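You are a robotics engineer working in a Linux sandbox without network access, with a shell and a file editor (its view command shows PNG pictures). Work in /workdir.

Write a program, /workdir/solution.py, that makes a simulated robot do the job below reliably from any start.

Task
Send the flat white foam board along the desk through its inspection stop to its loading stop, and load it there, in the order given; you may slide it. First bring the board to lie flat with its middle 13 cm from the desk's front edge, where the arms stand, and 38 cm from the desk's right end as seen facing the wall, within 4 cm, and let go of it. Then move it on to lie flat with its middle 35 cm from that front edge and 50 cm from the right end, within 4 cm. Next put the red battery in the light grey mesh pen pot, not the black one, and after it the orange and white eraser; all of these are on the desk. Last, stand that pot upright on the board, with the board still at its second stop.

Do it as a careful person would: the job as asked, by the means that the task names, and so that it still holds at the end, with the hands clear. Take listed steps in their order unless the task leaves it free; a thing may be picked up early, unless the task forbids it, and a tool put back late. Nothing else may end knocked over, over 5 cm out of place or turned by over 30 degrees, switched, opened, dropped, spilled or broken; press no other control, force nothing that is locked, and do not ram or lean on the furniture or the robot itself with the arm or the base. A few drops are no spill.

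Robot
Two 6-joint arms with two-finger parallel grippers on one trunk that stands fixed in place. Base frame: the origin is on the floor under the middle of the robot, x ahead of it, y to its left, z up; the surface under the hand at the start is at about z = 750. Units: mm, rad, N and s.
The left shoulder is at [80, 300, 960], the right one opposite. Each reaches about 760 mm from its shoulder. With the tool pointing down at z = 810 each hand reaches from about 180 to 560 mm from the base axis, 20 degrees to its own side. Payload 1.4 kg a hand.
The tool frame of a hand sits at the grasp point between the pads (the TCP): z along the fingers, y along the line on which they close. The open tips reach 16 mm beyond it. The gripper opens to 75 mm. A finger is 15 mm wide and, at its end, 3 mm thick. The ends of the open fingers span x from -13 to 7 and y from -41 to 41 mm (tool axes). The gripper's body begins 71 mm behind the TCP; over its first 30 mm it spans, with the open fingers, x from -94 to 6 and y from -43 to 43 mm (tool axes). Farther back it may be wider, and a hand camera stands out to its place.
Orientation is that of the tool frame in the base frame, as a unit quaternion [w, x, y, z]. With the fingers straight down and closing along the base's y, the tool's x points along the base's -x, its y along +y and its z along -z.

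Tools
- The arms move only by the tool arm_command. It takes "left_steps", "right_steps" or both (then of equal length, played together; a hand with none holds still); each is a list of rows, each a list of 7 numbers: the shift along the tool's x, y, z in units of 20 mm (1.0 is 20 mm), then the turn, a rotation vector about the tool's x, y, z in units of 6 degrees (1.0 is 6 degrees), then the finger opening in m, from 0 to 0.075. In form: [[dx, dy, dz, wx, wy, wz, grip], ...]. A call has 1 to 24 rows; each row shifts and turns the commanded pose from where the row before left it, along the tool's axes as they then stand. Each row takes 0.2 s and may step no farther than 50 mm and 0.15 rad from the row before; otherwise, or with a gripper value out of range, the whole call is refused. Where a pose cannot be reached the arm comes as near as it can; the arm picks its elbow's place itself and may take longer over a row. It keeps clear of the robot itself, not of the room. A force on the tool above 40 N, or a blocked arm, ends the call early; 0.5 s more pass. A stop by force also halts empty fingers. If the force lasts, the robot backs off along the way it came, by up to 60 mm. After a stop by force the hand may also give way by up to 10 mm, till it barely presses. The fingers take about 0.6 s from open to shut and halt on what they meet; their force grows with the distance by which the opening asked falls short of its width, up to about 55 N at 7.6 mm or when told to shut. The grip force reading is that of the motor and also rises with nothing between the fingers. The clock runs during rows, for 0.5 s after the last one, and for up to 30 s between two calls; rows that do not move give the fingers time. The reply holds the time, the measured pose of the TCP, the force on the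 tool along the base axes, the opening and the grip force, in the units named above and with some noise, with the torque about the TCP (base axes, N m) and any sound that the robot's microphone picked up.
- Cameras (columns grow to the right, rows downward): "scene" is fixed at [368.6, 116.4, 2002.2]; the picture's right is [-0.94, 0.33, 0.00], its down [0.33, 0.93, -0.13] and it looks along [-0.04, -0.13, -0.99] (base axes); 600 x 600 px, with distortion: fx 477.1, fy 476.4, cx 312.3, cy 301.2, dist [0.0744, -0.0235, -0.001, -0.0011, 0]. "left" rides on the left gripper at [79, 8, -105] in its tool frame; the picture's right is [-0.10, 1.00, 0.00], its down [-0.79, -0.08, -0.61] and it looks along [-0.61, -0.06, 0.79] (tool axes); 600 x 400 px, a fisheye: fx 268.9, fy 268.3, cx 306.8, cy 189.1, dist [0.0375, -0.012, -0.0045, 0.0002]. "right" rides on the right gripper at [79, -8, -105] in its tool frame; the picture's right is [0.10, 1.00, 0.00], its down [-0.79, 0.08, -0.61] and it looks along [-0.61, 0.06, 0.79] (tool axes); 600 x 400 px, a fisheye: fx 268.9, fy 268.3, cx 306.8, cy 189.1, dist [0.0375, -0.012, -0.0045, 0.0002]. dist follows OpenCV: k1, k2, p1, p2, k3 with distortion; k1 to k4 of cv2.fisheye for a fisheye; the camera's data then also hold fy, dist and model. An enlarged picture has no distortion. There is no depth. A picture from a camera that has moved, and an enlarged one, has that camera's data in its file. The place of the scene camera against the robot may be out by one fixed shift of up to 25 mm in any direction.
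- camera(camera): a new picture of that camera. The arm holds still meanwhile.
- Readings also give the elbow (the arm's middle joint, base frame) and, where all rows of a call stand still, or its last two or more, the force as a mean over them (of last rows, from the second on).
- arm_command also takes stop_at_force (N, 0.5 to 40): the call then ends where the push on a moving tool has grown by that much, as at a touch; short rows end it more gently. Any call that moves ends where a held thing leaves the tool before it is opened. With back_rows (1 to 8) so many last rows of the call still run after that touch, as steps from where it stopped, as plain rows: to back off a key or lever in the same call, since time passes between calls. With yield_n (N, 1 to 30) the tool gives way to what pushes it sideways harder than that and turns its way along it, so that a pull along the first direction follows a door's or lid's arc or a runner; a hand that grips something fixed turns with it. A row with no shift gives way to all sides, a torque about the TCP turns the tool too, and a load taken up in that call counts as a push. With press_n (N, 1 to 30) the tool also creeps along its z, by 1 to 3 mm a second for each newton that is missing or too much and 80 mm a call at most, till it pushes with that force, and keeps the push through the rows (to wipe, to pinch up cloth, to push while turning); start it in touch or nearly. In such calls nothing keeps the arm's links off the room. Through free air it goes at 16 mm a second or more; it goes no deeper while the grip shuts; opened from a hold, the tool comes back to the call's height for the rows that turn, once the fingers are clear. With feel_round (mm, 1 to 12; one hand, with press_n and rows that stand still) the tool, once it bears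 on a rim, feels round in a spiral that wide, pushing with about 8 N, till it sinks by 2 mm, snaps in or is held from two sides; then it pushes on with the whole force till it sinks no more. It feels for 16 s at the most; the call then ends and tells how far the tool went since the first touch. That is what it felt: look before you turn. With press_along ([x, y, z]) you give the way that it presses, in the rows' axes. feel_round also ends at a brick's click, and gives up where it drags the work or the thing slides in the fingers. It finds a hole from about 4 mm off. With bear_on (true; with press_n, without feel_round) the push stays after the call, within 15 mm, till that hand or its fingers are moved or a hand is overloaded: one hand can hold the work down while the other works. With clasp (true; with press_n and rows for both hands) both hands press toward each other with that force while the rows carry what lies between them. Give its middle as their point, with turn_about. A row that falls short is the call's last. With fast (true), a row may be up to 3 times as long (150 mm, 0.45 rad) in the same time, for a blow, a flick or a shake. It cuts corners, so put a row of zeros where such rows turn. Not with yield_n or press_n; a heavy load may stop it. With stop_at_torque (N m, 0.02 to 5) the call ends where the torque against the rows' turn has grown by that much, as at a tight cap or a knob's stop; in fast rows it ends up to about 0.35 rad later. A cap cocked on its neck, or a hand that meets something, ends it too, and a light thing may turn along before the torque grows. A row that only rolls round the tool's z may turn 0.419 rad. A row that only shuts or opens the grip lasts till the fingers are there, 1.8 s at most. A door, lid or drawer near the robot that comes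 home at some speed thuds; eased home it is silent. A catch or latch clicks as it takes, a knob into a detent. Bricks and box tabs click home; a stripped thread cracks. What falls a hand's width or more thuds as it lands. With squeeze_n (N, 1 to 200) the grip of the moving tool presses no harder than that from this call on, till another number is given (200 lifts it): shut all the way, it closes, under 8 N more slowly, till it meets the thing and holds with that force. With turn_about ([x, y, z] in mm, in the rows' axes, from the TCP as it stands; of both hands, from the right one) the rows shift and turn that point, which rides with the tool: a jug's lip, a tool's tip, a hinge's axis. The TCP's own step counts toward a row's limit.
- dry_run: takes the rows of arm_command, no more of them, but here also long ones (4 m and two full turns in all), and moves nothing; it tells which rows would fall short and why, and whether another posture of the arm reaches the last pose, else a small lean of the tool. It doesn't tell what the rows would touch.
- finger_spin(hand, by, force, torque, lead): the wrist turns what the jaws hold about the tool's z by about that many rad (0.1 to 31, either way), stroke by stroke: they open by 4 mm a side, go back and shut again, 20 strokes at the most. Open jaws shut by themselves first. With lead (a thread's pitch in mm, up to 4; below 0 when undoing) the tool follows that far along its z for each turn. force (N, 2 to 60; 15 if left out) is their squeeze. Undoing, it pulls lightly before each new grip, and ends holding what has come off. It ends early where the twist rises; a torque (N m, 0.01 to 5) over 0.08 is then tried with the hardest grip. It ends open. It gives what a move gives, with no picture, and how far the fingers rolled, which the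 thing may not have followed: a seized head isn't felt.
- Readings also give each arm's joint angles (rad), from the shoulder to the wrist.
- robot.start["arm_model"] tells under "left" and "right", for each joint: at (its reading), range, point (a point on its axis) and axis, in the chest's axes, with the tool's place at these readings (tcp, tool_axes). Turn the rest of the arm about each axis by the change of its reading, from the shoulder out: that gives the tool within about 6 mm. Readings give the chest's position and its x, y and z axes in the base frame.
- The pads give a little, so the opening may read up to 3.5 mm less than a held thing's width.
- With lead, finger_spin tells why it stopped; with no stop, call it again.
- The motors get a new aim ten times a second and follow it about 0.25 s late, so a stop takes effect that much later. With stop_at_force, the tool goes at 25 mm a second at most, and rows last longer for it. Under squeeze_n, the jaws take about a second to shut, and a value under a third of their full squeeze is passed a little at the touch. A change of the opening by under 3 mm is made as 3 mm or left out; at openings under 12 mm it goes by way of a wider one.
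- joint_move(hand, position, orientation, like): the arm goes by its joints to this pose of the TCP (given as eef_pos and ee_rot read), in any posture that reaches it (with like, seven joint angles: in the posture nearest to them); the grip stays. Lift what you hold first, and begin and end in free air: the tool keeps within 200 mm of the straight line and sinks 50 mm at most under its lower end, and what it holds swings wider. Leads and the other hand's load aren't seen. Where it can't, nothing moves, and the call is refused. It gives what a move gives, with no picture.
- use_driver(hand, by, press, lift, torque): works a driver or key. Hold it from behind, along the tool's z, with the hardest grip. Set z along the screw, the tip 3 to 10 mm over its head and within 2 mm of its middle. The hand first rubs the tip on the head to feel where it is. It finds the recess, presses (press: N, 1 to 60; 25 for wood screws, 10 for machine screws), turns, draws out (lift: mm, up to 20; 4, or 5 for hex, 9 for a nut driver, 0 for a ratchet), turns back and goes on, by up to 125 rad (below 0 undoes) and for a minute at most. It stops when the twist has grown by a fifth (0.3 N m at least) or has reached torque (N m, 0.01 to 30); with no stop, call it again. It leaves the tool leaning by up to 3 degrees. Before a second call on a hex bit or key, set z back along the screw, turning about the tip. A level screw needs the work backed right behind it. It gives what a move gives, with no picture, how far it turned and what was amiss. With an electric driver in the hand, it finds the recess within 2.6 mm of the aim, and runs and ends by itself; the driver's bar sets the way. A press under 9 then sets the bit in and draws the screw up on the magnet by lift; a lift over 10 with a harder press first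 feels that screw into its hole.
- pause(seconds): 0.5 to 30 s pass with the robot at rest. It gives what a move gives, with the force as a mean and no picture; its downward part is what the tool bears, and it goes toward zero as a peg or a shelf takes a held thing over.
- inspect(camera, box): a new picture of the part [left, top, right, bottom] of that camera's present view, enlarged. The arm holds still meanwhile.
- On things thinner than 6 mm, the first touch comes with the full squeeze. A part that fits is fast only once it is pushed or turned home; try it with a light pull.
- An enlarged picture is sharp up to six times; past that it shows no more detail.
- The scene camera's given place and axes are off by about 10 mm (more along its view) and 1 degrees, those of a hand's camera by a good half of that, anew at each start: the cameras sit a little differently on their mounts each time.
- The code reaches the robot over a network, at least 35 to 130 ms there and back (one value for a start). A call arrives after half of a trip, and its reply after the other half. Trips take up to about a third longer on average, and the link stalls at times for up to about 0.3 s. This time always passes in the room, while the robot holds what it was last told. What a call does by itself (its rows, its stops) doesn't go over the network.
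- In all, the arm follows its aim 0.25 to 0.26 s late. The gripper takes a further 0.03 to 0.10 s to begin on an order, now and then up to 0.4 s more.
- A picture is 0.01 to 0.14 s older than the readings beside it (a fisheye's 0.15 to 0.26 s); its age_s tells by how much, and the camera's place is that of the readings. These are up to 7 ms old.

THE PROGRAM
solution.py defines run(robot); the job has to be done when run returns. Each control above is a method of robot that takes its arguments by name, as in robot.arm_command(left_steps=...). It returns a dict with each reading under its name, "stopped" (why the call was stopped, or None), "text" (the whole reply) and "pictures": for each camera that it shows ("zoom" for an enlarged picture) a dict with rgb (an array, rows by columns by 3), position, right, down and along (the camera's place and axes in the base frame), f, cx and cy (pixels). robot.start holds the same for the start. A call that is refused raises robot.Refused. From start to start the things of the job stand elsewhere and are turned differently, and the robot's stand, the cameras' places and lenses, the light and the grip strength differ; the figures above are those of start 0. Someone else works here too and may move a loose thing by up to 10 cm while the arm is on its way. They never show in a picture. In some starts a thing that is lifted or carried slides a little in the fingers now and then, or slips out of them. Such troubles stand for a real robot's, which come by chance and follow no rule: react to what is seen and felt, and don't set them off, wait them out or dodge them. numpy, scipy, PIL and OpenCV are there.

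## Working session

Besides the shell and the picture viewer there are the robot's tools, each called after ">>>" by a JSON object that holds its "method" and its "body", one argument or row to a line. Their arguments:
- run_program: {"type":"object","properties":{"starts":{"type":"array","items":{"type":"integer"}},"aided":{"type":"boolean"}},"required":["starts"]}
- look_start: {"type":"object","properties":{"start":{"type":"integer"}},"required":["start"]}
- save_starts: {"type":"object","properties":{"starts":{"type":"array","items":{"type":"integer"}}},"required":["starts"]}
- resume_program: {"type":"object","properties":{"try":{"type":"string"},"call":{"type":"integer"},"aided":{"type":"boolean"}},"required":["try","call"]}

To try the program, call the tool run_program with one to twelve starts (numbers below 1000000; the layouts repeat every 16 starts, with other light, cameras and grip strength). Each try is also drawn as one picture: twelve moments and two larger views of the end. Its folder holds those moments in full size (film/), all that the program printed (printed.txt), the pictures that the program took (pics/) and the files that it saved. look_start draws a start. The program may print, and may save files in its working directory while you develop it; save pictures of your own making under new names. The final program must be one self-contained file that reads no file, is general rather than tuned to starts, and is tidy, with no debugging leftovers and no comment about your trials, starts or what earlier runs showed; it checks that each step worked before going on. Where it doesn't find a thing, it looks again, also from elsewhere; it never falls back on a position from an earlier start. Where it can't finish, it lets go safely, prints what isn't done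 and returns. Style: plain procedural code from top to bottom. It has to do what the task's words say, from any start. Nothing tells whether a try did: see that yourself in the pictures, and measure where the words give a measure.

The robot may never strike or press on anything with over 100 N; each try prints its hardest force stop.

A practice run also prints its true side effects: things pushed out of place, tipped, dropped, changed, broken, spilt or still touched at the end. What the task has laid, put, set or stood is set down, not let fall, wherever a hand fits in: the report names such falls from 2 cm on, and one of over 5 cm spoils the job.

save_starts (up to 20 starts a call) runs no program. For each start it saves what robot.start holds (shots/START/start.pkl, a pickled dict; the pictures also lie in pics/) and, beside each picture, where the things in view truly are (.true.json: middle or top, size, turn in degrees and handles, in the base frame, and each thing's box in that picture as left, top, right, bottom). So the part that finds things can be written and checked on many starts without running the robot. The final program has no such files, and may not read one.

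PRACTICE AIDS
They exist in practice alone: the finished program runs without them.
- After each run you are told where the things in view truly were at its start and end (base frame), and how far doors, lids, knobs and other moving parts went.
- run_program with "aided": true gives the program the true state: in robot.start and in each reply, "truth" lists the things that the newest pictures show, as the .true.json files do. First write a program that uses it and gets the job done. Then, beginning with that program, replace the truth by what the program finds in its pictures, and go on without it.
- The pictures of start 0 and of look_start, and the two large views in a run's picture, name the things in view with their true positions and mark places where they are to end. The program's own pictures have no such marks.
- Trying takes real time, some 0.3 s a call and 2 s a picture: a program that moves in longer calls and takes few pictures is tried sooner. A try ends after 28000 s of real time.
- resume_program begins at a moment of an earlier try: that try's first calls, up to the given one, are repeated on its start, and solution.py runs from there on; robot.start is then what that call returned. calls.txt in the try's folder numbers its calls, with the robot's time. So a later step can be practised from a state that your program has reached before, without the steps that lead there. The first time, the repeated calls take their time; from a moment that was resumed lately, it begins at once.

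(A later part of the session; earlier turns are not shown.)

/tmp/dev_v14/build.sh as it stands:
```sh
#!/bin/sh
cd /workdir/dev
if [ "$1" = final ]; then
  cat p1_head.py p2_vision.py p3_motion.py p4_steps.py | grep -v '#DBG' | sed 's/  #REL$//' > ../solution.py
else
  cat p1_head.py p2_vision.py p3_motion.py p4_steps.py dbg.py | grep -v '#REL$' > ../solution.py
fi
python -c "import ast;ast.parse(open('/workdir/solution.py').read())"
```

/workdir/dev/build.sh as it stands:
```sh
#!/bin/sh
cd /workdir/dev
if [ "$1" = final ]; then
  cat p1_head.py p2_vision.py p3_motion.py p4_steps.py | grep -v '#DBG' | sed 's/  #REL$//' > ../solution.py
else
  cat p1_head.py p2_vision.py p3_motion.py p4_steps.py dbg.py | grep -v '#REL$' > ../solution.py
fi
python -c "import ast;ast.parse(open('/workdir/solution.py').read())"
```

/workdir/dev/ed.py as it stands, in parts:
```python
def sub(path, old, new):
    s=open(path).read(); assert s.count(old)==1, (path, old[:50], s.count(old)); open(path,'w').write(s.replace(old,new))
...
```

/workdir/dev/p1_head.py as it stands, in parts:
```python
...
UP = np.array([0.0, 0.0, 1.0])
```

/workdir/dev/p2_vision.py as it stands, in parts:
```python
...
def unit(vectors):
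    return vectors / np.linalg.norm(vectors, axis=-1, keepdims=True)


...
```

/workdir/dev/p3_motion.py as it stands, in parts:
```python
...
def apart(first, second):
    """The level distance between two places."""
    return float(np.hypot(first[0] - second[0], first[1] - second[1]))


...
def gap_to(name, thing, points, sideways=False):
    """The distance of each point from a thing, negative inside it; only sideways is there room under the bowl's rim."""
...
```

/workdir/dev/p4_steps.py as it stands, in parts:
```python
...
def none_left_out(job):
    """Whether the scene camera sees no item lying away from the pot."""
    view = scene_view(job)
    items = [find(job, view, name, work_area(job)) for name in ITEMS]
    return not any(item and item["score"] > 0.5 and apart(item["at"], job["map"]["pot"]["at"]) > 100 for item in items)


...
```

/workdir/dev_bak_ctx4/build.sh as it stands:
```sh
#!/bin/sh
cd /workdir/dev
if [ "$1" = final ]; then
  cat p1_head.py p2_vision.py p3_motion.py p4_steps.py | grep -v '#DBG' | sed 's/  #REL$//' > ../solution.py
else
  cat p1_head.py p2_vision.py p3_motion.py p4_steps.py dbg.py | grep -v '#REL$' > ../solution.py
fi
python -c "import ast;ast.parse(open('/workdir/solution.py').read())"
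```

```bash
cd /workdir; cat dev/p3_motion.py
```

```text
# ---------------------------------------------------------------- arm geometry

def wrap(degrees, period=360):
    return (degrees + period / 2) % period - period / 2


def apart(first, second):
    """The level distance between two places."""
    return float(np.hypot(first[0] - second[0], first[1] - second[1]))


def cheapest(options):
    return min(options, key=lambda option: option["cost"], default=None)


def bearing(hand, place):
    return np.degrees(np.arctan2(place[1] - hand["base"][1], place[0] - hand["base"][0]))


def tool_axes(pose):
    return Rotation.from_euler("ZYX", [pose[3], -pose[4], pose[5]], degrees=True).as_matrix() * [-1, 1, -1]


def angles_of(axes):
    return Rotation.from_matrix(axes * [-1, 1, -1]).as_euler("ZYX", degrees=True) * [1, -1, 1]


def raised(pose, height):
    return pose + [0, 0, height, 0, 0, 0]


def placed(angles, tool_point, place):
    """The pose with these angles that brings a point of the tool to a place."""
    pose = np.r_[place, angles]
    pose[:3] -= tool_axes(pose) @ tool_point
    return pose


def posture(hand, place, axes):
    """The arm's spare reach (mm, or thirds of a degree to a joint's limit) and the axes of its wrist."""
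    wrist = place + axes @ WRIST
    azimuth = bearing(hand, wrist)
    tilt = np.arctan2(axes[:, 2] @ heading(azimuth), -axes[2, 2])
    out = apart(wrist, hand["base"]) - 20 - WRIST_LINK * np.sin(tilt)
    high = wrist[2] - hand["base"][2] + WRIST_LINK * np.cos(tilt)
    span = np.hypot(out, high)
    bend = np.arccos(np.clip((span ** 2 - UPPER_ARM ** 2 - FOREARM ** 2) / (2 * UPPER_ARM * FOREARM), -1, 1))
    shoulder = np.arctan2(out, high) - np.arctan2(FOREARM * np.sin(bend), UPPER_ARM + FOREARM * np.cos(bend))
    frame = tool_axes([0, 0, 0, azimuth, np.degrees(tilt), 0])
    roll = np.arctan2(axes[:, 1] @ frame[:, 0], axes[:, 0] @ frame[:, 0])
    limits = (1.536 - abs(np.pi - 0.24 - tilt - shoulder - bend), 2.06 - abs(roll), 2.6 - bend, shoulder + 0.6)
    off_chest = (np.abs(place + axes @ CAMERA) - CHEST).max()
    return min(UPPER_ARM + FOREARM - span, 3 * np.degrees(min(limits)), off_chest), frame


def as_read(hand, pose):
    """The place and axes that the arm reads when its tool truly has this pose in the map."""
    place, axes = pose[:3] - hand["bias"], tool_axes(pose)
    return place, turn(-posture(hand, place, axes)[1] @ hand["lean"]) @ axes


def spare(hand, *poses):
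    return min(posture(hand, *as_read(hand, pose))[0] for pose in poses)


def eased(hand, pose, reserve):
    """The pose with the fingers swung outward from the arm's base, no more than it takes to have reach in reserve."""
    axis, options = np.cross(heading(bearing(hand, pose)), UP), [pose]
    while spare(hand, options[-1]) < reserve and tool_axes(options[-1])[2, 2] < -0.57:
        options.append(np.r_[pose[:3], angles_of(turn(2 * axis) @ tool_axes(options[-1]))])
    return max(options, key=lambda option: spare(hand, option))


def gripper_points(opening):
    """Points all over the gripper in its tool frame: the fingers, then the body, the camera and the wrist."""
    fingers = []
    for z in np.linspace(16, -66, 12):
        back, thick = (np.interp(-z, -FINGER_SECTIONS[:, 0], FINGER_SECTIONS[:, n]) for n in (1, 2))
        fingers += [(x, side * (opening / 2 + thick), z) for x in np.linspace(back, 6, 5) for side in (-1, 1)]
    body = list(itertools.product(np.linspace(-92, 6, 5), (-45, -22, 0, 22, 45), (-66, -82)))
    body += list(itertools.product((20, 50, 79, 100), (-22, 0, 22), (-105, -135)))
    for radius, z in ((30, -100), (70, -136)):
        body += [radius * heading(angle) + [-44, 0, z] for angle in range(0, 360, 30)]
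    return np.array(fingers), np.array(body, float)


def gap_to(name, thing, points, sideways=False):
    """The distance of each point from a thing, negative inside it; only sideways is there room under the bowl's rim."""
    local = points - thing["at"]
    if name == "pot":
        aside, height = np.hypot(local[:, 0], local[:, 1]) - POT_RADIUS, POT_HEIGHT
    elif name == "bowl":
        radius = np.interp(local[:, 2], *BOWL_WALL) if sideways else BOWL_RADIUS
        aside, height = np.hypot(local[:, 0], local[:, 1]) - radius, BOWL_HEIGHT
    else:
        size = BOARD if name == "board" else thing["size"]
        aside, height = (np.abs(local @ turn(UP * thing["yaw"])) - size / 2)[:, :2].max(1), size[2]
    return np.maximum(aside, local[:, 2] - height)


def clearance(job, pose, gripper, touched, sideways=False):
    """The least gap between the gripper and the desk or any thing; the fingers may touch the named things."""
    fingers, body = (points @ tool_axes(pose).T + pose[:3] for points in gripper)
    gaps = [body[:, 2].min() - DESK_Z]
    for name, thing in job["map"].items():
        gaps.append(gap_to(name, thing, body if name in touched else np.vstack([fingers, body]), sideways).min())
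    return min(gaps)


def resting(angles, tool_point, place, gripper):
    """The pose with a tool point over a place and the lowest fingertip at that place's height."""
    pose = placed(angles, tool_point, place)
    pose[2] = place[2] - (gripper[0] @ tool_axes(pose)[2]).min()
    return pose


# ---------------------------------------------------------------- moving

def reading(job, hand):
    """The tool's place and axes as the arm reads them."""
    place, quaternion = (job["reply"][hand["name"] + key] for key in ("_eef_pos", "_ee_rot"))
    return np.array(place, float), Rotation.from_quat(np.roll(quaternion, -1)).as_matrix()


def leaning(job, hand):
    """The turn from the tool's axes as read to its true ones."""
    return turn(posture(hand, *reading(job, hand))[1] @ hand["lean"])


def pose_of(job, hand):
    place, axes = reading(job, hand)
    return np.r_[place + hand["bias"], angles_of(leaning(job, hand) @ axes)]


def opening_of(job, hand):
    return job["reply"][hand["name"] + "_opening"]


def holds(job, hand):
    return hand["grip"] == 0 and opening_of(job, hand) > 1.5


def command(job, hand, steps, **options):
    """Play steps (a shift and a rotation vector in the tool's axes) with the hand's grip; False if cut short."""
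    rows = [[*map(float, step[:3] / 20), *map(float, step[3:] / 6), float(hand["grip"]) / 1000] for step in steps]
    hand["parked"] = False
    for first in range(0, len(rows), 24):
        job["reply"] = job["robot"].arm_command(**{hand["name"] + "_steps": rows[first:first + 24]}, **options)
        log_move(job, hand, len(rows), options)  #DBG
        if job["reply"]["stopped"] or "out of reach" in job["reply"]["text"]:
            return False
    return True


def set_grip(job, hand, opening):
    hand["grip"] = opening
    command(job, hand, np.zeros((1, 6)))
    return opening_of(job, hand)


def shift(job, hand, vector, step=15, **options):
    """Shift the tool from where it is commanded, without a turn."""
    count = int(np.linalg.norm(vector) / step) + 1
    return command(job, hand, [np.r_[vector @ reading(job, hand)[1] / count, 0, 0, 0]] * count, **options)


def follow(job, hand, poses, step=30):
    """Move in straight lines from where the tool is read through some poses."""
    place, axes = reading(job, hand)
    steps = []
    for pose in poses:
        goal, goal_axes = as_read(hand, pose)
        spin = Rotation.from_matrix(axes.T @ goal_axes).as_rotvec(degrees=True)
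        count = int(max(np.linalg.norm(goal - place) / step, np.linalg.norm(spin) / 7.5)) + 1
        steps += [np.r_[(goal - place) @ axes @ turn(spin * n / count), spin] / count for n in range(count)]
        place, axes = goal, goal_axes
    return command(job, hand, steps)


def trim(job, hand, pose, within=3.0):
    """Take out what the soft joints left of a move in free air; back off if something holds the tool up."""
    for _ in range(3):
        error = pose - pose_of(job, hand)
        if np.linalg.norm(error[:3]) < within and np.abs(wrap(error[3:])).max() < 2 * within:
            break
        follow(job, hand, [pose])
        if job["reply"]["stopped"]:
            return False
        if error[2] < -9 and pose[2] - pose_of(job, hand)[2] < 0.65 * error[2]:
            log("blocked", error, pose - pose_of(job, hand))  #DBG
            shift(job, hand, UP * (30 - 2 * error[2]))
            return False
    return np.linalg.norm((pose - pose_of(job, hand))[:3]) < 5 * within


def arc(hand, start, goal, step):
    """Poses from start to goal that swing round the arm's base, as its joints do."""
    ends = []
    for pose in (start, goal):
        azimuth = bearing(hand, pose)
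        ends.append(np.r_[azimuth, apart(pose, hand["base"]), pose[2], wrap(pose[3] - azimuth), pose[4:]])
    change = np.abs(ends[1] - ends[0])
    length = np.hypot(np.radians(change[0]) * max(ends[0][1], ends[1][1]), np.hypot(change[1], change[2]))
    count = int(max(length / step, np.hypot(change[0] + change[3], np.hypot(*change[4:])) / 7)) + 1
    return [np.r_[(hand["base"] + radius * heading(azimuth))[:2], z, azimuth + twist, pitch, roll]
            for azimuth, radius, z, twist, pitch, roll in np.linspace(*ends, count + 1)]


def back_out(job, hand):
    """Leave a place by the way that the hand came in, where it can't simply rise."""
    if hand["way_out"]:
        follow(job, hand, hand["way_out"], 20)
        hand["way_out"] = []


def travel(job, hand, goal, step=40, within=5.0):
    """Rise over everything on the desk, swing across and come straight down to the goal."""
    back_out(job, hand)
    start, goal = pose_of(job, hand), eased(hand, goal, 6)
    ends = [raised(pose, max(TRAVEL_Z - pose[2], 0)) for pose in (start, goal)]
    rise = [start, (start + ends[0]) / 2] if start[2] < TRAVEL_Z - 20 else []
    path = [eased(hand, pose, 20) for pose in rise + arc(hand, *ends, step - 1)[:-1]] + [eased(hand, ends[1], 6)]
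    if not follow(job, hand, path, step):
        return False
    if goal[2] < TRAVEL_Z - 10 and not (trim(job, hand, path[-1], 6) and follow(job, hand, [goal], 25)):
        return False
    return trim(job, hand, goal, within)


def rest_pose(hand, eye):
    """A pose swung out to the side, in which the arm hides little of what lies ahead from the scene camera."""
    options = []
    for swing, radius in ((80, 300), (110, 400), (140, 400)):
        azimuth = swing * np.sign(hand["base"][1])
        arm = hand["base"] + np.outer((0.3, 0.6, 1, 1.2, 1), radius * heading(azimuth))
        arm += np.outer((240, 210, 170, 100, 0), UP)
        shadow = eye + (arm - eye) * (DESK_Z - eye[2]) / (arm[:, 2:] - eye[2])
        hidden = ramp(shadow[:, 0], 170, 330) @ ramp(-np.abs(shadow[:, 1]), -700, -550)
        options.append({"cost": hidden + swing / 100, "pose": np.r_[arm[-1], azimuth, 10, 0]})
    return cheapest(options)["pose"]


def park(job, but=None):
    """Swing the hands clear of the desk and of the scene camera's view."""
    for hand in job["hands"]:
        if hand is not but and not hand["parked"]:
            hand["parked"] = any(travel(job, hand, hand["rest"], within=20) for _ in range(2))


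def pressing(job, hand, force):
    return {"press_n": force, "press_along": [float(value) for value in -reading(job, hand)[1][2]]}


def sink_to(job, hand, z):
    """Go gently straight down to a height, unless something is in the way; gives what is left of the way."""
    for _ in range(3):
        before = pose_of(job, hand)[2]
        if before - z < 6:
            break
        shift(job, hand, UP * (z - before), 10, stop_at_force=12)
        if before - pose_of(job, hand)[2] < 2:
            break
    log("sink", pose_of(job, hand)[2] - z)  #DBG
    return pose_of(job, hand)[2] - z


def touch_down(job, hand, z):
    """Sink until the tool bears lightly on what is under it; gives its height over the expected z."""
    for attempt in range(4):
        before = pose_of(job, hand)[2]
        if not command(job, hand, np.zeros((11, 6)), **pressing(job, hand, 3)):
            break
        after = pose_of(job, hand)[2]
        if after < z - 20 or (attempt and after > before - 2):
            break
    return pose_of(job, hand)[2] - z


# ---------------------------------------------------------------- looking

def scene_view(job, place=None, reach=200):
    """The scene camera's view, or its enlargement about a place."""
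    view = develop(job["robot"].camera(camera="scene")["pictures"]["scene"]) if place is None else job["scene"]
    if place is not None:
        height, width = view["layers"]["wood"].shape
        half = min(int(view["f"] * reach / np.linalg.norm(view["eye"] - place)), width // 2, height // 2)
        column, row = map(int, np.clip(project(view, place), half, (width - half, height - half)))
        box = [column - half, row - half, column + half, row + half]
        view = develop(job["robot"].inspect(camera="scene", box=box)["pictures"]["zoom"])
    view["eye"] += job["scene_shift"]
    return view


def mounted(job, hand, view):
    """A hand camera's view with its given place corrected for the mount, the lean and the bias."""
    (place, axes), lean = reading(job, hand), leaning(job, hand)
    eye = place + hand["bias"] + lean @ (view["eye"] - place + axes @ hand["mount"])
    return {**view, "eye": eye, "axes": view["axes"] @ lean.T}


def hand_view(job, hand):
    return mounted(job, hand, develop(job["robot"].camera(camera=hand["name"])["pictures"][hand["name"]]))


def on_desk(job, place):
    """A place given from the desk's front edge and right end, in the map's frame."""
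    return job["desk"]["at"] + turn(UP * job["desk"]["yaw"]) @ [*place, 0]


def inset(job, points):
    """How far some points all lie inside the desk's front edge and right end."""
    return ((points - job["desk"]["at"]) @ turn(UP * job["desk"]["yaw"]))[..., :2].min()


def work_area(job):
    (x, y, _), (depth, length) = job["desk"]["at"], WORK_AREA
    return x - 20, x + depth, y - 20, y + length


def find(job, view, name, area, slack=0.0):
    """A thing within an area of a view, or None. What seems to lie in or behind the steel bowl is a reflection."""
    if name == "board":
        fits = [find_board(view, area, slack)]
    elif name == "bowl":
        fits = [find_bowl(view, area)]
    elif name == "pot":
        fits = [find_pot(view, area, DESK_Z + height, slack) for height in (0, BOARD[2])]
        fits = [fit for fit in fits if fit and abs(floor_at(job, fit["at"]) - fit["at"][2]) < 1]
    else:
        fits = find_items(view, name, area)
    log_find(job, name, [best(f for f in fits if f)])  #DBG
    fits = [fit for fit in fits if fit and fit["score"] > LEAST_SCORE[name][slack > 0]]
    if name != "bowl" and "bowl" in job["map"]:
        sights = [fit["at"] + UP * 5 + np.arange(0, 400, 10)[:, None] * unit(view["eye"] - fit["at"]) for fit in fits]
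        fits = [fit for fit, sight in zip(fits, sights) if gap_to("bowl", job["map"]["bowl"], sight).min() > -8]
    return best(fits)


def floor_at(job, place):
    """The height of what a thing at this place stands on."""
    board = job["map"].get("board")
    return DESK_Z + (BOARD[2] if board and gap_to("board", board, np.array([[*place[:2], 0]]))[0] < 0 else 0)


def lookout(hand, place, distance):
    """A pose from which the hand's camera has a place in the middle of its clear view."""
    poses = [placed((bearing(hand, place), pitch, 0), UP * distance, place) for pitch in range(-10, 46, 5)]
    poses = [raised(pose, max(TRAVEL_Z - pose[2], 0)) for pose in poses]
    return next((pose for pose in poses if spare(hand, pose) > 10), poses[-1])


def nearest_hand(job, place):
    return min(job["hands"], key=lambda hand: apart(hand["base"], place))


def locate(job, name):
    """Find a thing anew and put it in the map: with the scene camera, else with the hands from several places."""
    park(job)
    known = job["map"].get(name)
    thing = known and find(job, scene_view(job, known["at"]), name, around(known["at"], 150))
    if not thing:
        thing = find(job, scene_view(job), name, work_area(job))
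        thing = thing and find(job, scene_view(job, thing["at"]), name, around(thing["at"], 50))
    places = [on_desk(job, place) for place in itertools.product((110, 320), (200, 480, 760, 1040))]
    if known:
        places = [known["at"]] + sorted(places, key=lambda place: apart(place, known["at"]))
    for place in places:
        if thing:
            break
        hand = nearest_hand(job, place)
        park(job, but=hand)
        hand["grip"] = 0
        if travel(job, hand, lookout(hand, place, 200)):
            thing = find(job, hand_view(job, hand), name, around(place, 220), 1.5)
    if thing:
        job["map"][name] = thing
    return thing


def survey(job):
    """Bring the map up to date from one scene picture."""
    park(job)
    view = scene_view(job)
    for name, known in job["map"].items():
        thing = find(job, view, name, around(known["at"], 130))
        if thing and apart(thing["at"], known["at"]) > 12:
            job["map"][name] = thing


def map_desk(job):
    """Find the desk and the things on it in the scene picture, at the scale that the board's size gives."""
    for _ in range(3):
        park(job)
        job["scene"] = scene_view(job)
        job["desk"] = find_desk(job["scene"])
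        if min(job["desk"]["edges"]) > 0.25:
            break
    else:
        return False
    board = find(job, job["scene"], "board", work_area(job))
    view = board and scene_view(job, board["at"], 190)
    board = board and find(job, view, "board", around(board["at"], 40))
    if board:
        places = board["at"] + np.arange(-50, 51)[:, None] * unit(view["eye"] - board["at"])
        scaled = sweep(view, board_shape(board, view["eye"], (0.5, 1, 2)), board, places)[0]
        job["scene_shift"] = board["at"] - scaled["at"]
        job["scene"]["eye"] += job["scene_shift"]
        job["desk"] = find_desk(job["scene"])
        job["map"]["board"] = board
    for name in ("bowl", "pot", *ITEMS):
        thing = find(job, job["scene"], name, work_area(job))
        if thing:
            job["map"][name] = thing
    log_map(job)  #DBG
    return True


def map_shape(job, eye):
    """All that the map holds, as one shape."""
    shape = desk_edge(job["desk"], 0, eye) + desk_edge(job["desk"], 1, eye)
    for name, thing in job["map"].items():
        share = 1 / 3 if name in ITEMS else 1
        shape += [(layer, points, share * weights) for layer, points, weights in shape_of(name, thing, eye)]
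    return shape


def register(job, hand, name):
    """Measure the hand camera's mount against the fingertips, then the hand's bias and lean against the map."""
    landmark = job["map"][name]["at"]
    park(job, but=hand)
    hand["grip"] = WIDE_OPEN
    travel(job, hand, lookout(hand, 0.8 * landmark + 0.2 * on_desk(job, np.divide(WORK_AREA, 2)), 220))
    given = develop(job["robot"].camera(camera=hand["name"])["pictures"][hand["name"]])
    place, axes = reading(job, hand)
    view = {**given, "eye": (given["eye"] - place) @ axes, "axes": given["axes"] @ axes}
    shape = finger_shape(WIDE_OPEN, view["eye"])
    tips = sweep(view, shape, {"at": np.zeros(3)}, grid(*[np.arange(-21, 22, 1.5)] * 2, 0).reshape(-1, 3))[0]["at"]
    shape = [(layer, points + tips, weights) for layer, points, weights in shape]
    move, score = settle(view, shape, tips, (3, 3, 5, 0, 0, 0))
    if score > 0.45:
        hand["mount"] = -tips - move[:3]
    log("mount", hand["name"], hand["mount"], score)  #DBG
    seen = find(job, mounted(job, hand, given), name, around(landmark, 130), 4)
    if not seen:
        return False
    hand["bias"] += landmark - seen["at"]
    for reach in (4, 1.5):
        view, pose = mounted(job, hand, given), pose_of(job, hand)
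        spread, stiffness = np.multiply(reach, (1, 1, 2, 0.8, 0.8, 0.8)), (0, 0, 0.05, 0.25, 0.25, 0.25)
        move, score = settle(view, map_shape(job, view["eye"]), landmark, spread, stiffness, rounds=20, count=500)
        hand["bias"] += landmark + (pose[:3] - landmark - move[:3]) @ turn(move[3:]) - pose[:3]
        hand["lean"] -= move[3:] @ posture(hand, place, axes)[1]
        log("register", hand["name"], "bias", hand["bias"], "lean", hand["lean"], score)  #DBG
    hand["registered"] = hand["bias"].copy()
    return True


def sighted(job, view, name):
    """A thing in a hand's view: at its place in the map, unless another place nearby matches clearly better."""
    known = job["map"][name]
    same, other = refine(view, name, known, 1.5), find(job, view, name, around(known["at"], 140), 1.5)
    log(" same", same["at"], "score", same["score"])  #DBG
    seen = other if other and other["score"] > same["score"] + 0.08 else same
    return seen if seen["score"] > LEAST_SCORE[name][1] else None


def offset_of(name, seen, known, eye):
    """How far a thing is seen from its place in the map; along the line of sight, an item's is the likeliest."""
    offset = seen["at"] + UP * seen["lift"] - known["at"]
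    if name in ITEMS:
        offset -= (heading(seen["yaw"]) - heading(known["yaw"])) * (known["size"][0] - ITEMS[name]["coloured"]) / 2
        sight = seen["at"] - eye
        offset -= sight * (offset @ (sight * [1, 1, 2])) / (sight @ (sight * [1, 1, 2]))
    return offset


def confirm(job, hand, name, reach):
    """Look at a thing from the hand. A small offset corrects the hand's bias; otherwise the thing is found anew."""
    known, view = job["map"][name], hand_view(job, hand)
    seen = sighted(job, view, name)
    log("confirm", name, "offset", seen and offset_of(name, seen, known, view["eye"]), "off", seen and apart(seen["at"], known["at"]))  #DBG
    if seen and apart(seen["at"], known["at"]) < reach:
        if name in ITEMS and (abs(wrap(seen["yaw"] - known["yaw"], 180)) > 12 or (seen["size"] != known["size"]).any()):
            log("NOTE turned", seen["yaw"], known["yaw"], seen["size"])  #DBG
            job["map"][name] = {**seen, "at": known["at"]}
            return False
        hand["bias"] -= offset_of(name, seen, known, view["eye"])
        return True
    if not holds(job, hand):
        locate(job, name)
    elif seen:
        job["map"][name] = seen
    return False
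```

```bash
cd /workdir/dev; cat ed.py; cat > /tmp/fix.py <<'EOF'
import sys
sys.path.insert(0, "/workdir/dev")
from ed import sub, func
sub("p3_motion.py", '''        sights = [fit["at"] + UP * 5 + np.arange(0, 400, 10)[:, None] * unit(view["eye"] - fit["at"]) for fit in fits]
        fits = [fit for fit, sight in zip(fits, sights) if gap_to("bowl", job["map"]["bowl"], sight).min() > -8]
''', '''        fits = [fit for fit in fits if sight_gap(job, view, fit["at"], "bowl") > -8]
''')
sub("p3_motion.py", '''def find(job, view, name, area, slack=0.0):''', '''def sight_gap(job, view, place, name):
    """How near the line of sight to a place comes to a thing, negative where it passes through it."""
    sight = place + UP * 5 + np.arange(0, 400, 10)[:, None] * unit(view["eye"] - place)
    return gap_to(name, job["map"][name], sight).min()


def find(job, view, name, area, slack=0.0):''')
sub("p4_steps.py", '''    """Whether the scene camera sees no item lying away from the pot."""''', '''    """Whether the scene camera sees no item other than through the pot."""''')
sub("p4_steps.py", '''apart(item["at"], job["map"]["pot"]["at"]) > 100 for item in items)''', '''sight_gap(job, view, item["at"], "pot") > 10 for item in items)''')
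EOF
python /tmp/fix.py; sh build.sh; grep -n "sight_gap" p*.py; awk 'length>120' p1_head.py p2_vision.py p3_motion.py p4_steps.py | grep -v DBG; cat dbg.py; cat an.py
```

```text
def sub(path, old, new):
    s=open(path).read(); assert s.count(old)==1, (path, old[:50], s.count(old)); open(path,'w').write(s.replace(old,new))
def func(path, name, new):
    s=open(path).read(); a=s.index(f'def {name}('); b=s.find('\n\n\n',a); b=len(s) if b<0 else b+1
    open(path,'w').write(s[:a]+new.strip('\n')+'\n'+s[b:])
p3_motion.py:322:def sight_gap(job, view, place, name):
p3_motion.py:342:        fits = [fit for fit in fits if sight_gap(job, view, fit["at"], "bowl") > -8]
p4_steps.py:336:    return not any(item and item["score"] > 0.5 and sight_gap(job, view, item["at"], "pot") > 10 for item in items)


# ---------------------------------------------------------------- debugging (development build only)
import pickle
np.set_printoptions(precision=1, suppress=True, linewidth=220)
LOG = {"file": None, "job": None, "n": 0, "truth": {}, "notes": []}
TRUE_NAMES = {"board": "foam lid", "pot": "pen pot", "bowl": "water bowl", "battery": "aa battery", "eraser": "eraser"}


def log(*args):
    t = LOG["job"]["reply"]["t"] if LOG["job"] else 0
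    text = f"{t:6.1f} " + " ".join(f"{a:.2f}" if isinstance(a, (float, np.floating)) else str(a) for a in args)
    if LOG["file"]:
        LOG["file"].write(text + "\n"); LOG["file"].flush()
    elif LOG.get("echo"):
        print(text)


class Spy:
    def __init__(self, robot):
        self.robot = robot
    def __getattr__(self, key):
        f = getattr(self.robot, key)
        if not callable(f) or key == "Refused":
            return f
        def g(**kw):
            r = f(**kw); LOG["n"] += 1
            for t in r.get("truth", []):
                if "centre" in t or "desk" in t["name"]:
                    old = LOG["truth"].get(t["name"])
                    if old and t["name"] in TRUE_NAMES.values() and np.linalg.norm(np.subtract(old["centre"], t["centre"])) > 3:
                        log("   TRUE", LOG["n"], t["name"], old["centre"], "->", t["centre"], "tilt", t.get("tilt"))
                        d = np.subtract(t["centre"], old["centre"]); j = LOG["job"]
                        held = any(h["grip"] == 0 and r.get(h["name"] + "_opening", j["reply"][h["name"] + "_opening"]) > 1.5 for h in j["hands"])
                        if np.hypot(d[0], d[1]) > 15 and "press_n" not in kw and not held and abs(d[2]) < 8 and LOG["n"] - LOG.get("pressed", 0) > 1:
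                            log("MOVED", t["name"], old["centre"], t["centre"])
                        if d[2] < -25 and t["centre"][2] < 800 and any(h["grip"] == 0 and r.get(h["name"] + "_opening", j["reply"][h["name"] + "_opening"]) < 1.5 and not h["parked"] for h in j["hands"]):
                            log("MOVED SLIP", t["name"], old["centre"], t["centre"])
                    LOG["truth"][t["name"]] = t
            if "press_n" in kw: LOG["pressed"] = LOG["n"]
            if key in ("camera", "inspect"):
                if not r.get("truth") and "LEAN" in LOG: return r
                log("PIC", LOG["n"], kw)
                j = LOG["job"]
                pickle.dump({"pic": list(r["pictures"].values())[0], "truth": r.get("truth"), "kw": kw,
                             "job": {k: ({a: b for a, b in v.items() if a not in ("pictures", "text")} if k == "reply" else v) for k, v in j.items() if k not in ("robot", "scene")}},
                            open(f"v{LOG['n']:03d}.pkl", "wb"))
            return r
        return g


def log_start(job):
    LOG.update(file=open("log.txt", "w"), job=job, n=0, truth={}, notes=[])
    for t in job["robot"].start.get("truth", []):
        if "centre" in t or "desk" in t["name"]:
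            LOG["truth"][t["name"]] = t
    job["robot"] = Spy(job["robot"])


def log_move(job, hand, n, options):
    r, h = job["reply"], hand["name"]
    log("  mv", LOG["n"], h[0], n, pose_of(job, hand), "F", np.array(r[h + "_wrist_force"]), "o", r[h + "_opening"], list(options)[:1] or "", r["stopped"] or "", *["REACH " + v for k, v in r.items() if "out of reach" in k])


def true_error(job, name, at):
    T = LOG["truth"]
    if TRUE_NAMES[name] not in T or "desk front strip" not in T or "desk" not in job:
        return ""
    corner = np.array(T["desk front strip"]["top"]) - [135, 600, 0]
    t = T[TRUE_NAMES[name]]
    return f"err {((at - job['desk']['at']) @ turn(UP * job['desk']['yaw']) - (np.array(t['centre']) - corner))[:2]} true {t['centre']} y{t['yaw']} t{t['tilt']}"


def log_find(job, name, fits):
    for f in fits or [None]:
        log(" find", name, *((f["at"], f.get("yaw", 0.0), "score", f["score"], f.get("lift", ""), true_error(job, name, f["at"])) if f else (None,)))


def log_map(job):
    log("desk", job["desk"]["at"], job["desk"]["yaw"], np.array(job["desk"]["edges"]) * 100, "shift", job["scene_shift"], LOG["truth"].get("desk front strip", {}).get("top"))


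def log_register(job, hand, given):
    pass


def log_plan(name, plan):
    log("plan", name, plan and {k: (v["name"] if k == "hand" else np.round(v, 1)) for k, v in plan.items() if k not in ("looks", "way_out")})


def log_end(job):
    print("t", job["reply"]["t"], "calls", LOG["n"])
# anomalies per run
import sys,re,glob,numpy as np
for run in sum((sorted(glob.glob('../runs/'+p)) for p in sys.argv[1:]),[]):
    L=open(run+'/log.txt').read().splitlines(); ev=[]; pos={}; stop1=None; plans=0; tilt=0; F=0; phase=0; touches=[]; corner=None; potz=[]
    for l in L:
        m=re.search(r'^ *\S+ desk .*\[(\S+), (\S+), 750.0\]$',l)
        if m: corner=np.array([float(m[1])-135,float(m[2])-600])
        m=re.search(r'TRUE \d+ (.*?) (\[.*?\]) -> (\[.*?\]) tilt (\S+)',l)
        if m:
            a,b=np.array(eval(m[2])),np.array(eval(m[3])); pos[m[1]]=b
            if m[1]=='water bowl' or (m[1]=='pen pot' and phase<5 and np.linalg.norm(b-a)<300) or (m[1]=='foam lid' and phase>=3) or (m[1]=='eraser' and phase<4) or (m[1]=='aa battery' and phase<3): ev.append(f"nudge:{m[1][-4:]}{np.linalg.norm(b-a):.0f}")
            if m[1]=='pen pot' and m[4]!='None': tilt=max(tilt,float(m[4]))
        if 'DONE' in l:
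            phase+=1
            if phase==2 and corner is not None and 'foam lid' in pos: stop1=np.hypot(*(pos['foam lid'][:2]-corner-[130,380]))
        if re.search(r'MOVED|blocked|REACH|NOTE|plan \w+ None|stopped',l): ev.append(re.sub(r'\s+',' ',re.sub(r" F \[.*(stopped|REACH)",r" \1",l.strip())).replace('.0','')[:75])
        if ' plan ' in l: plans+=1
        m=re.search(r' F \[(.*?)\]',l)
        if m: F=max(F,abs(float(m[1].split()[2])))
        m=re.search(r'(board|item|pot) touch (\S+)|sink (\S+)',l)
        if m: touches.append((m[1] or 's')[0]+str(round(float(m[2] or m[3]))))
    print(run[8:],'done',phase,'plans',plans,'stop1',stop1 and round(stop1),'tilt',round(tilt),'Fz',round(F),' '.join(touches),ev or '')
```

>>> {"method": "run_program", "body": {
  "starts": [145,161,177,123],
  "aided": true
}}

```text
start 145: the program ran to its end; ended at 244 s after 132 calls; force stops 0; side effects: none; picture: runs/026_start145/film.png
truly, at the start (base frame, mm): foam lid middle [391.0, -486.0, 764.0], turned -112.0 degrees; desk front strip top [415.0, -25.0, 750.0], turned -90.0 degrees; wide desk top top [720.0, -70.0, 750.0], turned -90.0 degrees; aa battery middle [391.0, 154.0, 757.0], turned 6.0 degrees; pen pot top [370.0, 55.0, 754.0], turned 47.0 degrees; eraser middle [292.0, 175.0, 756.0], turned 80.0 degrees; pen pot middle [370.0, 55.0, 799.0], turned 47.0 degrees; water bowl middle [710.0, 240.0, 812.0], turned -90.0 degrees; white dry wipe middle [690.0, 564.0, 752.0], its own corners [[585.0, 639.0, 751.0], [587.0, 639.0, 752.0], [786.0, 649.0, 751.0], [782.0, 650.0, 751.0]], 52% lying open; sponge middle [650.0, -480.0, 766.0]
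truly, at the end (base frame, mm): foam lid middle [635.0, -116.0, 764.0], turned -111.0 degrees; desk front strip top [415.0, -25.0, 750.0], turned -90.0 degrees; wide desk top top [720.0, -70.0, 750.0], turned -90.0 degrees; aa battery middle [630.0, -91.0, 789.0], turned -9.0 degrees; pen pot top [637.0, -99.0, 782.0], turned 17.0 degrees; eraser middle [637.0, -103.0, 799.0], turned -98.0 degrees; pen pot middle [637.0, -99.0, 827.0], turned 17.0 degrees
truly, parts that move: peg leg turns from 0 (shut) to 11 (open) degrees: -0 at the start, -0 to -0 on the way, -0 at the end; peg leg turns from 0 (shut) to 11 (open) degrees: -0 at the start, -0 to -0 on the way, -0 at the end; peg leg turns from 0 (shut) to 11 (open) degrees: -0 at the start, -0 to -0 on the way, -0 at the end
All done.
t 243.3 calls 132

start 161: the program ran to its end; ended at 233 s after 124 calls; force stops 0; side effects: none; picture: runs/026_start161/film.png
truly, at the start (base frame, mm): foam lid middle [391.0, -486.0, 764.0], turned -112.0 degrees; desk front strip top [415.0, -25.0, 750.0], turned -90.0 degrees; wide desk top top [720.0, -70.0, 750.0], turned -90.0 degrees; aa battery middle [391.0, 154.0, 757.0], turned 6.0 degrees; pen pot top [370.0, 55.0, 754.0], turned 47.0 degrees; eraser middle [292.0, 175.0, 756.0], turned 80.0 degrees; pen pot middle [370.0, 55.0, 799.0], turned 47.0 degrees; water bowl middle [710.0, 240.0, 812.0], turned -90.0 degrees; white dry wipe middle [690.0, 564.0, 752.0], its own corners [[585.0, 639.0, 751.0], [587.0, 639.0, 752.0], [786.0, 649.0, 751.0], [782.0, 650.0, 751.0]], 52% lying open; sponge middle [650.0, -480.0, 766.0]
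truly, at the end (base frame, mm): foam lid middle [631.0, -131.0, 764.0], turned -111.0 degrees; desk front strip top [415.0, -25.0, 750.0], turned -90.0 degrees; wide desk top top [720.0, -70.0, 750.0], turned -90.0 degrees; aa battery middle [648.0, -159.0, 807.0], turned 167.0 degrees; pen pot top [642.0, -130.0, 782.0], turned 11.0 degrees; eraser middle [638.0, -125.0, 805.0], turned -70.0 degrees; pen pot middle [642.0, -130.0, 827.0], turned 11.0 degrees
truly, parts that move: peg leg turns from 0 (shut) to 11 (open) degrees: -0 at the start, -0 to -0 on the way, -0 at the end; peg leg turns from 0 (shut) to 11 (open) degrees: -0 at the start, -0 to -0 on the way, -0 at the end; peg leg turns from 0 (shut) to 11 (open) degrees: -0 at the start, -0 to -0 on the way, -0 at the end
All done.
t 232.8 calls 124

start 177: the program ran to its end; ended at 239 s after 125 calls; force stops 0; side effects: none; picture: runs/026_start177/film.png
truly, at the start (base frame, mm): foam lid middle [391.0, -486.0, 764.0], turned -112.0 degrees; desk front strip top [415.0, -25.0, 750.0], turned -90.0 degrees; wide desk top top [720.0, -70.0, 750.0], turned -90.0 degrees; aa battery middle [391.0, 154.0, 757.0], turned 6.0 degrees; pen pot top [370.0, 55.0, 754.0], turned 47.0 degrees; eraser middle [292.0, 175.0, 756.0], turned 80.0 degrees; pen pot middle [370.0, 55.0, 799.0], turned 47.0 degrees; water bowl middle [710.0, 240.0, 812.0], turned -90.0 degrees; white dry wipe middle [690.0, 564.0, 752.0], its own corners [[585.0, 639.0, 751.0], [587.0, 639.0, 752.0], [786.0, 649.0, 751.0], [782.0, 650.0, 751.0]], 52% lying open; sponge middle [650.0, -480.0, 766.0]
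truly, at the end (base frame, mm): foam lid middle [633.0, -130.0, 764.0], turned -111.0 degrees; desk front strip top [415.0, -25.0, 750.0], turned -90.0 degrees; wide desk top top [720.0, -70.0, 750.0], turned -90.0 degrees; aa battery middle [641.0, -150.0, 807.0], turned 132.0 degrees; pen pot top [649.0, -124.0, 782.0], turned -9.0 degrees; eraser middle [644.0, -104.0, 813.0], turned 3.0 degrees; pen pot middle [649.0, -124.0, 827.0], turned -9.0 degrees
truly, parts that move: peg leg turns from 0 (shut) to 11 (open) degrees: -0 at the start, -0 to -0 on the way, -0 at the end; peg leg turns from 0 (shut) to 11 (open) degrees: -0 at the start, -0 to -0 on the way, -0 at the end; peg leg turns from 0 (shut) to 11 (open) degrees: -0 at the start, -0 to -0 on the way, -0 at the end
All done.
t 238.0 calls 125

start 123: the program ran to its end; ended at 245 s after 133 calls; force stops 0; side effects: none; picture: runs/026_start123/film.png
truly, at the start (base frame, mm): foam lid middle [312.0, -250.0, 764.0], turned -84.0 degrees; desk front strip top [365.0, 75.0, 750.0], turned -90.0 degrees; wide desk top top [670.0, 30.0, 750.0], turned -90.0 degrees; aa battery middle [449.0, 384.0, 757.0], turned -165.0 degrees; pen pot top [316.0, 142.0, 754.0], turned -118.0 degrees; eraser middle [498.0, 285.0, 756.0], turned 84.0 degrees; pen pot middle [316.0, 142.0, 799.0], turned -118.0 degrees; sponge middle [600.0, -380.0, 766.0]; water bowl middle [660.0, 340.0, 812.0], turned -90.0 degrees; upholstery brush middle [667.0, -355.0, 770.0], turned -90.0 degrees
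truly, at the end (base frame, mm): foam lid middle [585.0, -40.0, 764.0], turned -84.0 degrees; desk front strip top [365.0, 75.0, 750.0], turned -90.0 degrees; aa battery middle [611.0, -35.0, 789.0], turned 95.0 degrees; pen pot top [593.0, -35.0, 782.0], turned -158.0 degrees; eraser middle [592.0, -36.0, 788.0], turned 96.0 degrees; pen pot middle [593.0, -35.0, 827.0], turned -158.0 degrees
truly, parts that move: peg leg turns from 0 (shut) to 11 (open) degrees: -0 at the start, -0 to -0 on the way, -0 at the end; peg leg turns from 0 (shut) to 11 (open) degrees: -0 at the start, -0 to -0 on the way, -0 at the end; peg leg turns from 0 (shut) to 11 (open) degrees: -0 at the start, -0 to -0 on the way, -0 at the end; peg leg turns from 0 (shut) to 11 (open) degrees: -0 at the start, -0 to -0 on the way, -0 at the end
All done.
t 244.5 calls 133
```

```bash
cd /workdir/dev; OMP_NUM_THREADS=1 python an.py '026*'; grep -h "plan eraser" ../runs/026_start1[467]*/log.txt | cut -c1-250
```

```text
026_start123 done 7 plans 7 stop1 14 tilt 3 Fz 8 b-1 b-3 i4 s1 i7 s1 s5 p-6 ['nudge: pot5', '189.3 MOVED aa battery [317, 144, 761] [325, 159, 761]']
026_start145 done 7 plans 7 stop1 4 tilt 4 Fz 7 b-2 b-2 i2 s4 i0 s2 s1 p-2 
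026_start161 done 7 plans 7 stop1 4 tilt 3 Fz 7 b-1 b-3 i5 s0 i3 s1 s2 p-4 
026_start177 done 7 plans 7 stop1 10 tilt 8 Fz 8 b-1 b-3 i5 s0 i3 s1 s4 p-3 
 151.6 plan eraser {'hand': 'left', 'opening': np.float64(52.0), 'pose': array([282.6, 205.6, 771.7,  79.9, -15. ,   9. ]), 'cost': np.float64(11.4), 'room': np.float64(46.4), 'reach': np.float64(82.9), 'aside': array([0., 0.]), 'farcost': np.float64
 140.8 plan eraser {'hand': 'left', 'opening': np.float64(52.0), 'pose': array([286.7, 175.1, 771.7,  78.3, -15. ,   9. ]), 'cost': np.float64(11.6), 'room': np.float64(45.5), 'reach': np.float64(88.1), 'aside': array([0., 0.]), 'farcost': np.float64
 142.6 plan eraser {'hand': 'left', 'opening': np.float64(52.0), 'pose': array([297.8, 169.4, 771.7,  77.2, -15. ,   9. ]), 'cost': np.float64(11.7), 'room': np.float64(43.7), 'reach': np.float64(90.0), 'aside': array([0., 0.]), 'farcost': np.float64
```

```bash
cd /workdir; sh dev/build.sh final; wc solution.py; awk 'length>120' solution.py; grep -nE 'log\(|log_|DBG|REL\b|truth|open\(|pickle|print' solution.py; python - <<'EOF'
import ast,re
s=open('/workdir/solution.py').read()
t=ast.parse(s)
names=[n.name for n in t.body if isinstance(n,ast.FunctionDef)]
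for n in t.body:
    if isinstance(n,ast.Assign):
        for x in ast.walk(n.targets[0]):
            if isinstance(x,ast.Name): names.append(x.id)
print("unused:",[n for n in names if len(re.findall(r'\b'+n+r'\b',s))<2])
for f in t.body:
    if isinstance(f,ast.FunctionDef):
        st={x.id for x in ast.walk(f) if isinstance(x,ast.Name) and isinstance(x.ctx,ast.Store)}|{a.arg for a in f.args.args}
        ld={x.id for x in ast.walk(f) if isinstance(x,ast.Name) and isinstance(x.ctx,ast.Load)}
        if st-ld-{'_'}: print(f.name,st-ld)
EOF
grep -n '#' solution.py | cut -c1-140; cp solution.py final_v2.py
```

```text
 1234  7743 57876 solution.py
66:    log = np.log(cv2.GaussianBlur(picture["rgb"].astype(np.float32), (0, 0), 0.7) + 6)
1229:        print("A call was refused:", refusal)
1234:    print("Not done: " + "; ".join(step[0] for step in steps) if steps else "All done.")
unused: ['run']
13:# The desk and the things on it; a stop is given from the front edge and from the right end.
28:# How well a shape has to match, in the scene camera and in a hand's.
32:# The arm, and the gripper in its tool frame; the hand's camera has to stay out of a box about the chest.
46:# ---------------------------------------------------------------- pictures
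133:# ---------------------------------------------------------------- shapes
134:# A shape is a list of probes (layer, points, weights); where it matches, the weighted sum is near 1.
238:# ---------------------------------------------------------------- fitting
381:# ---------------------------------------------------------------- arm geometry
497:# ---------------------------------------------------------------- moving
656:# ---------------------------------------------------------------- looking
871:# ---------------------------------------------------------------- planning
872:# A plan holds a hand, its opening, the pose to work at, and the poses on the way there from which it looks.
997:# ---------------------------------------------------------------- steps
```

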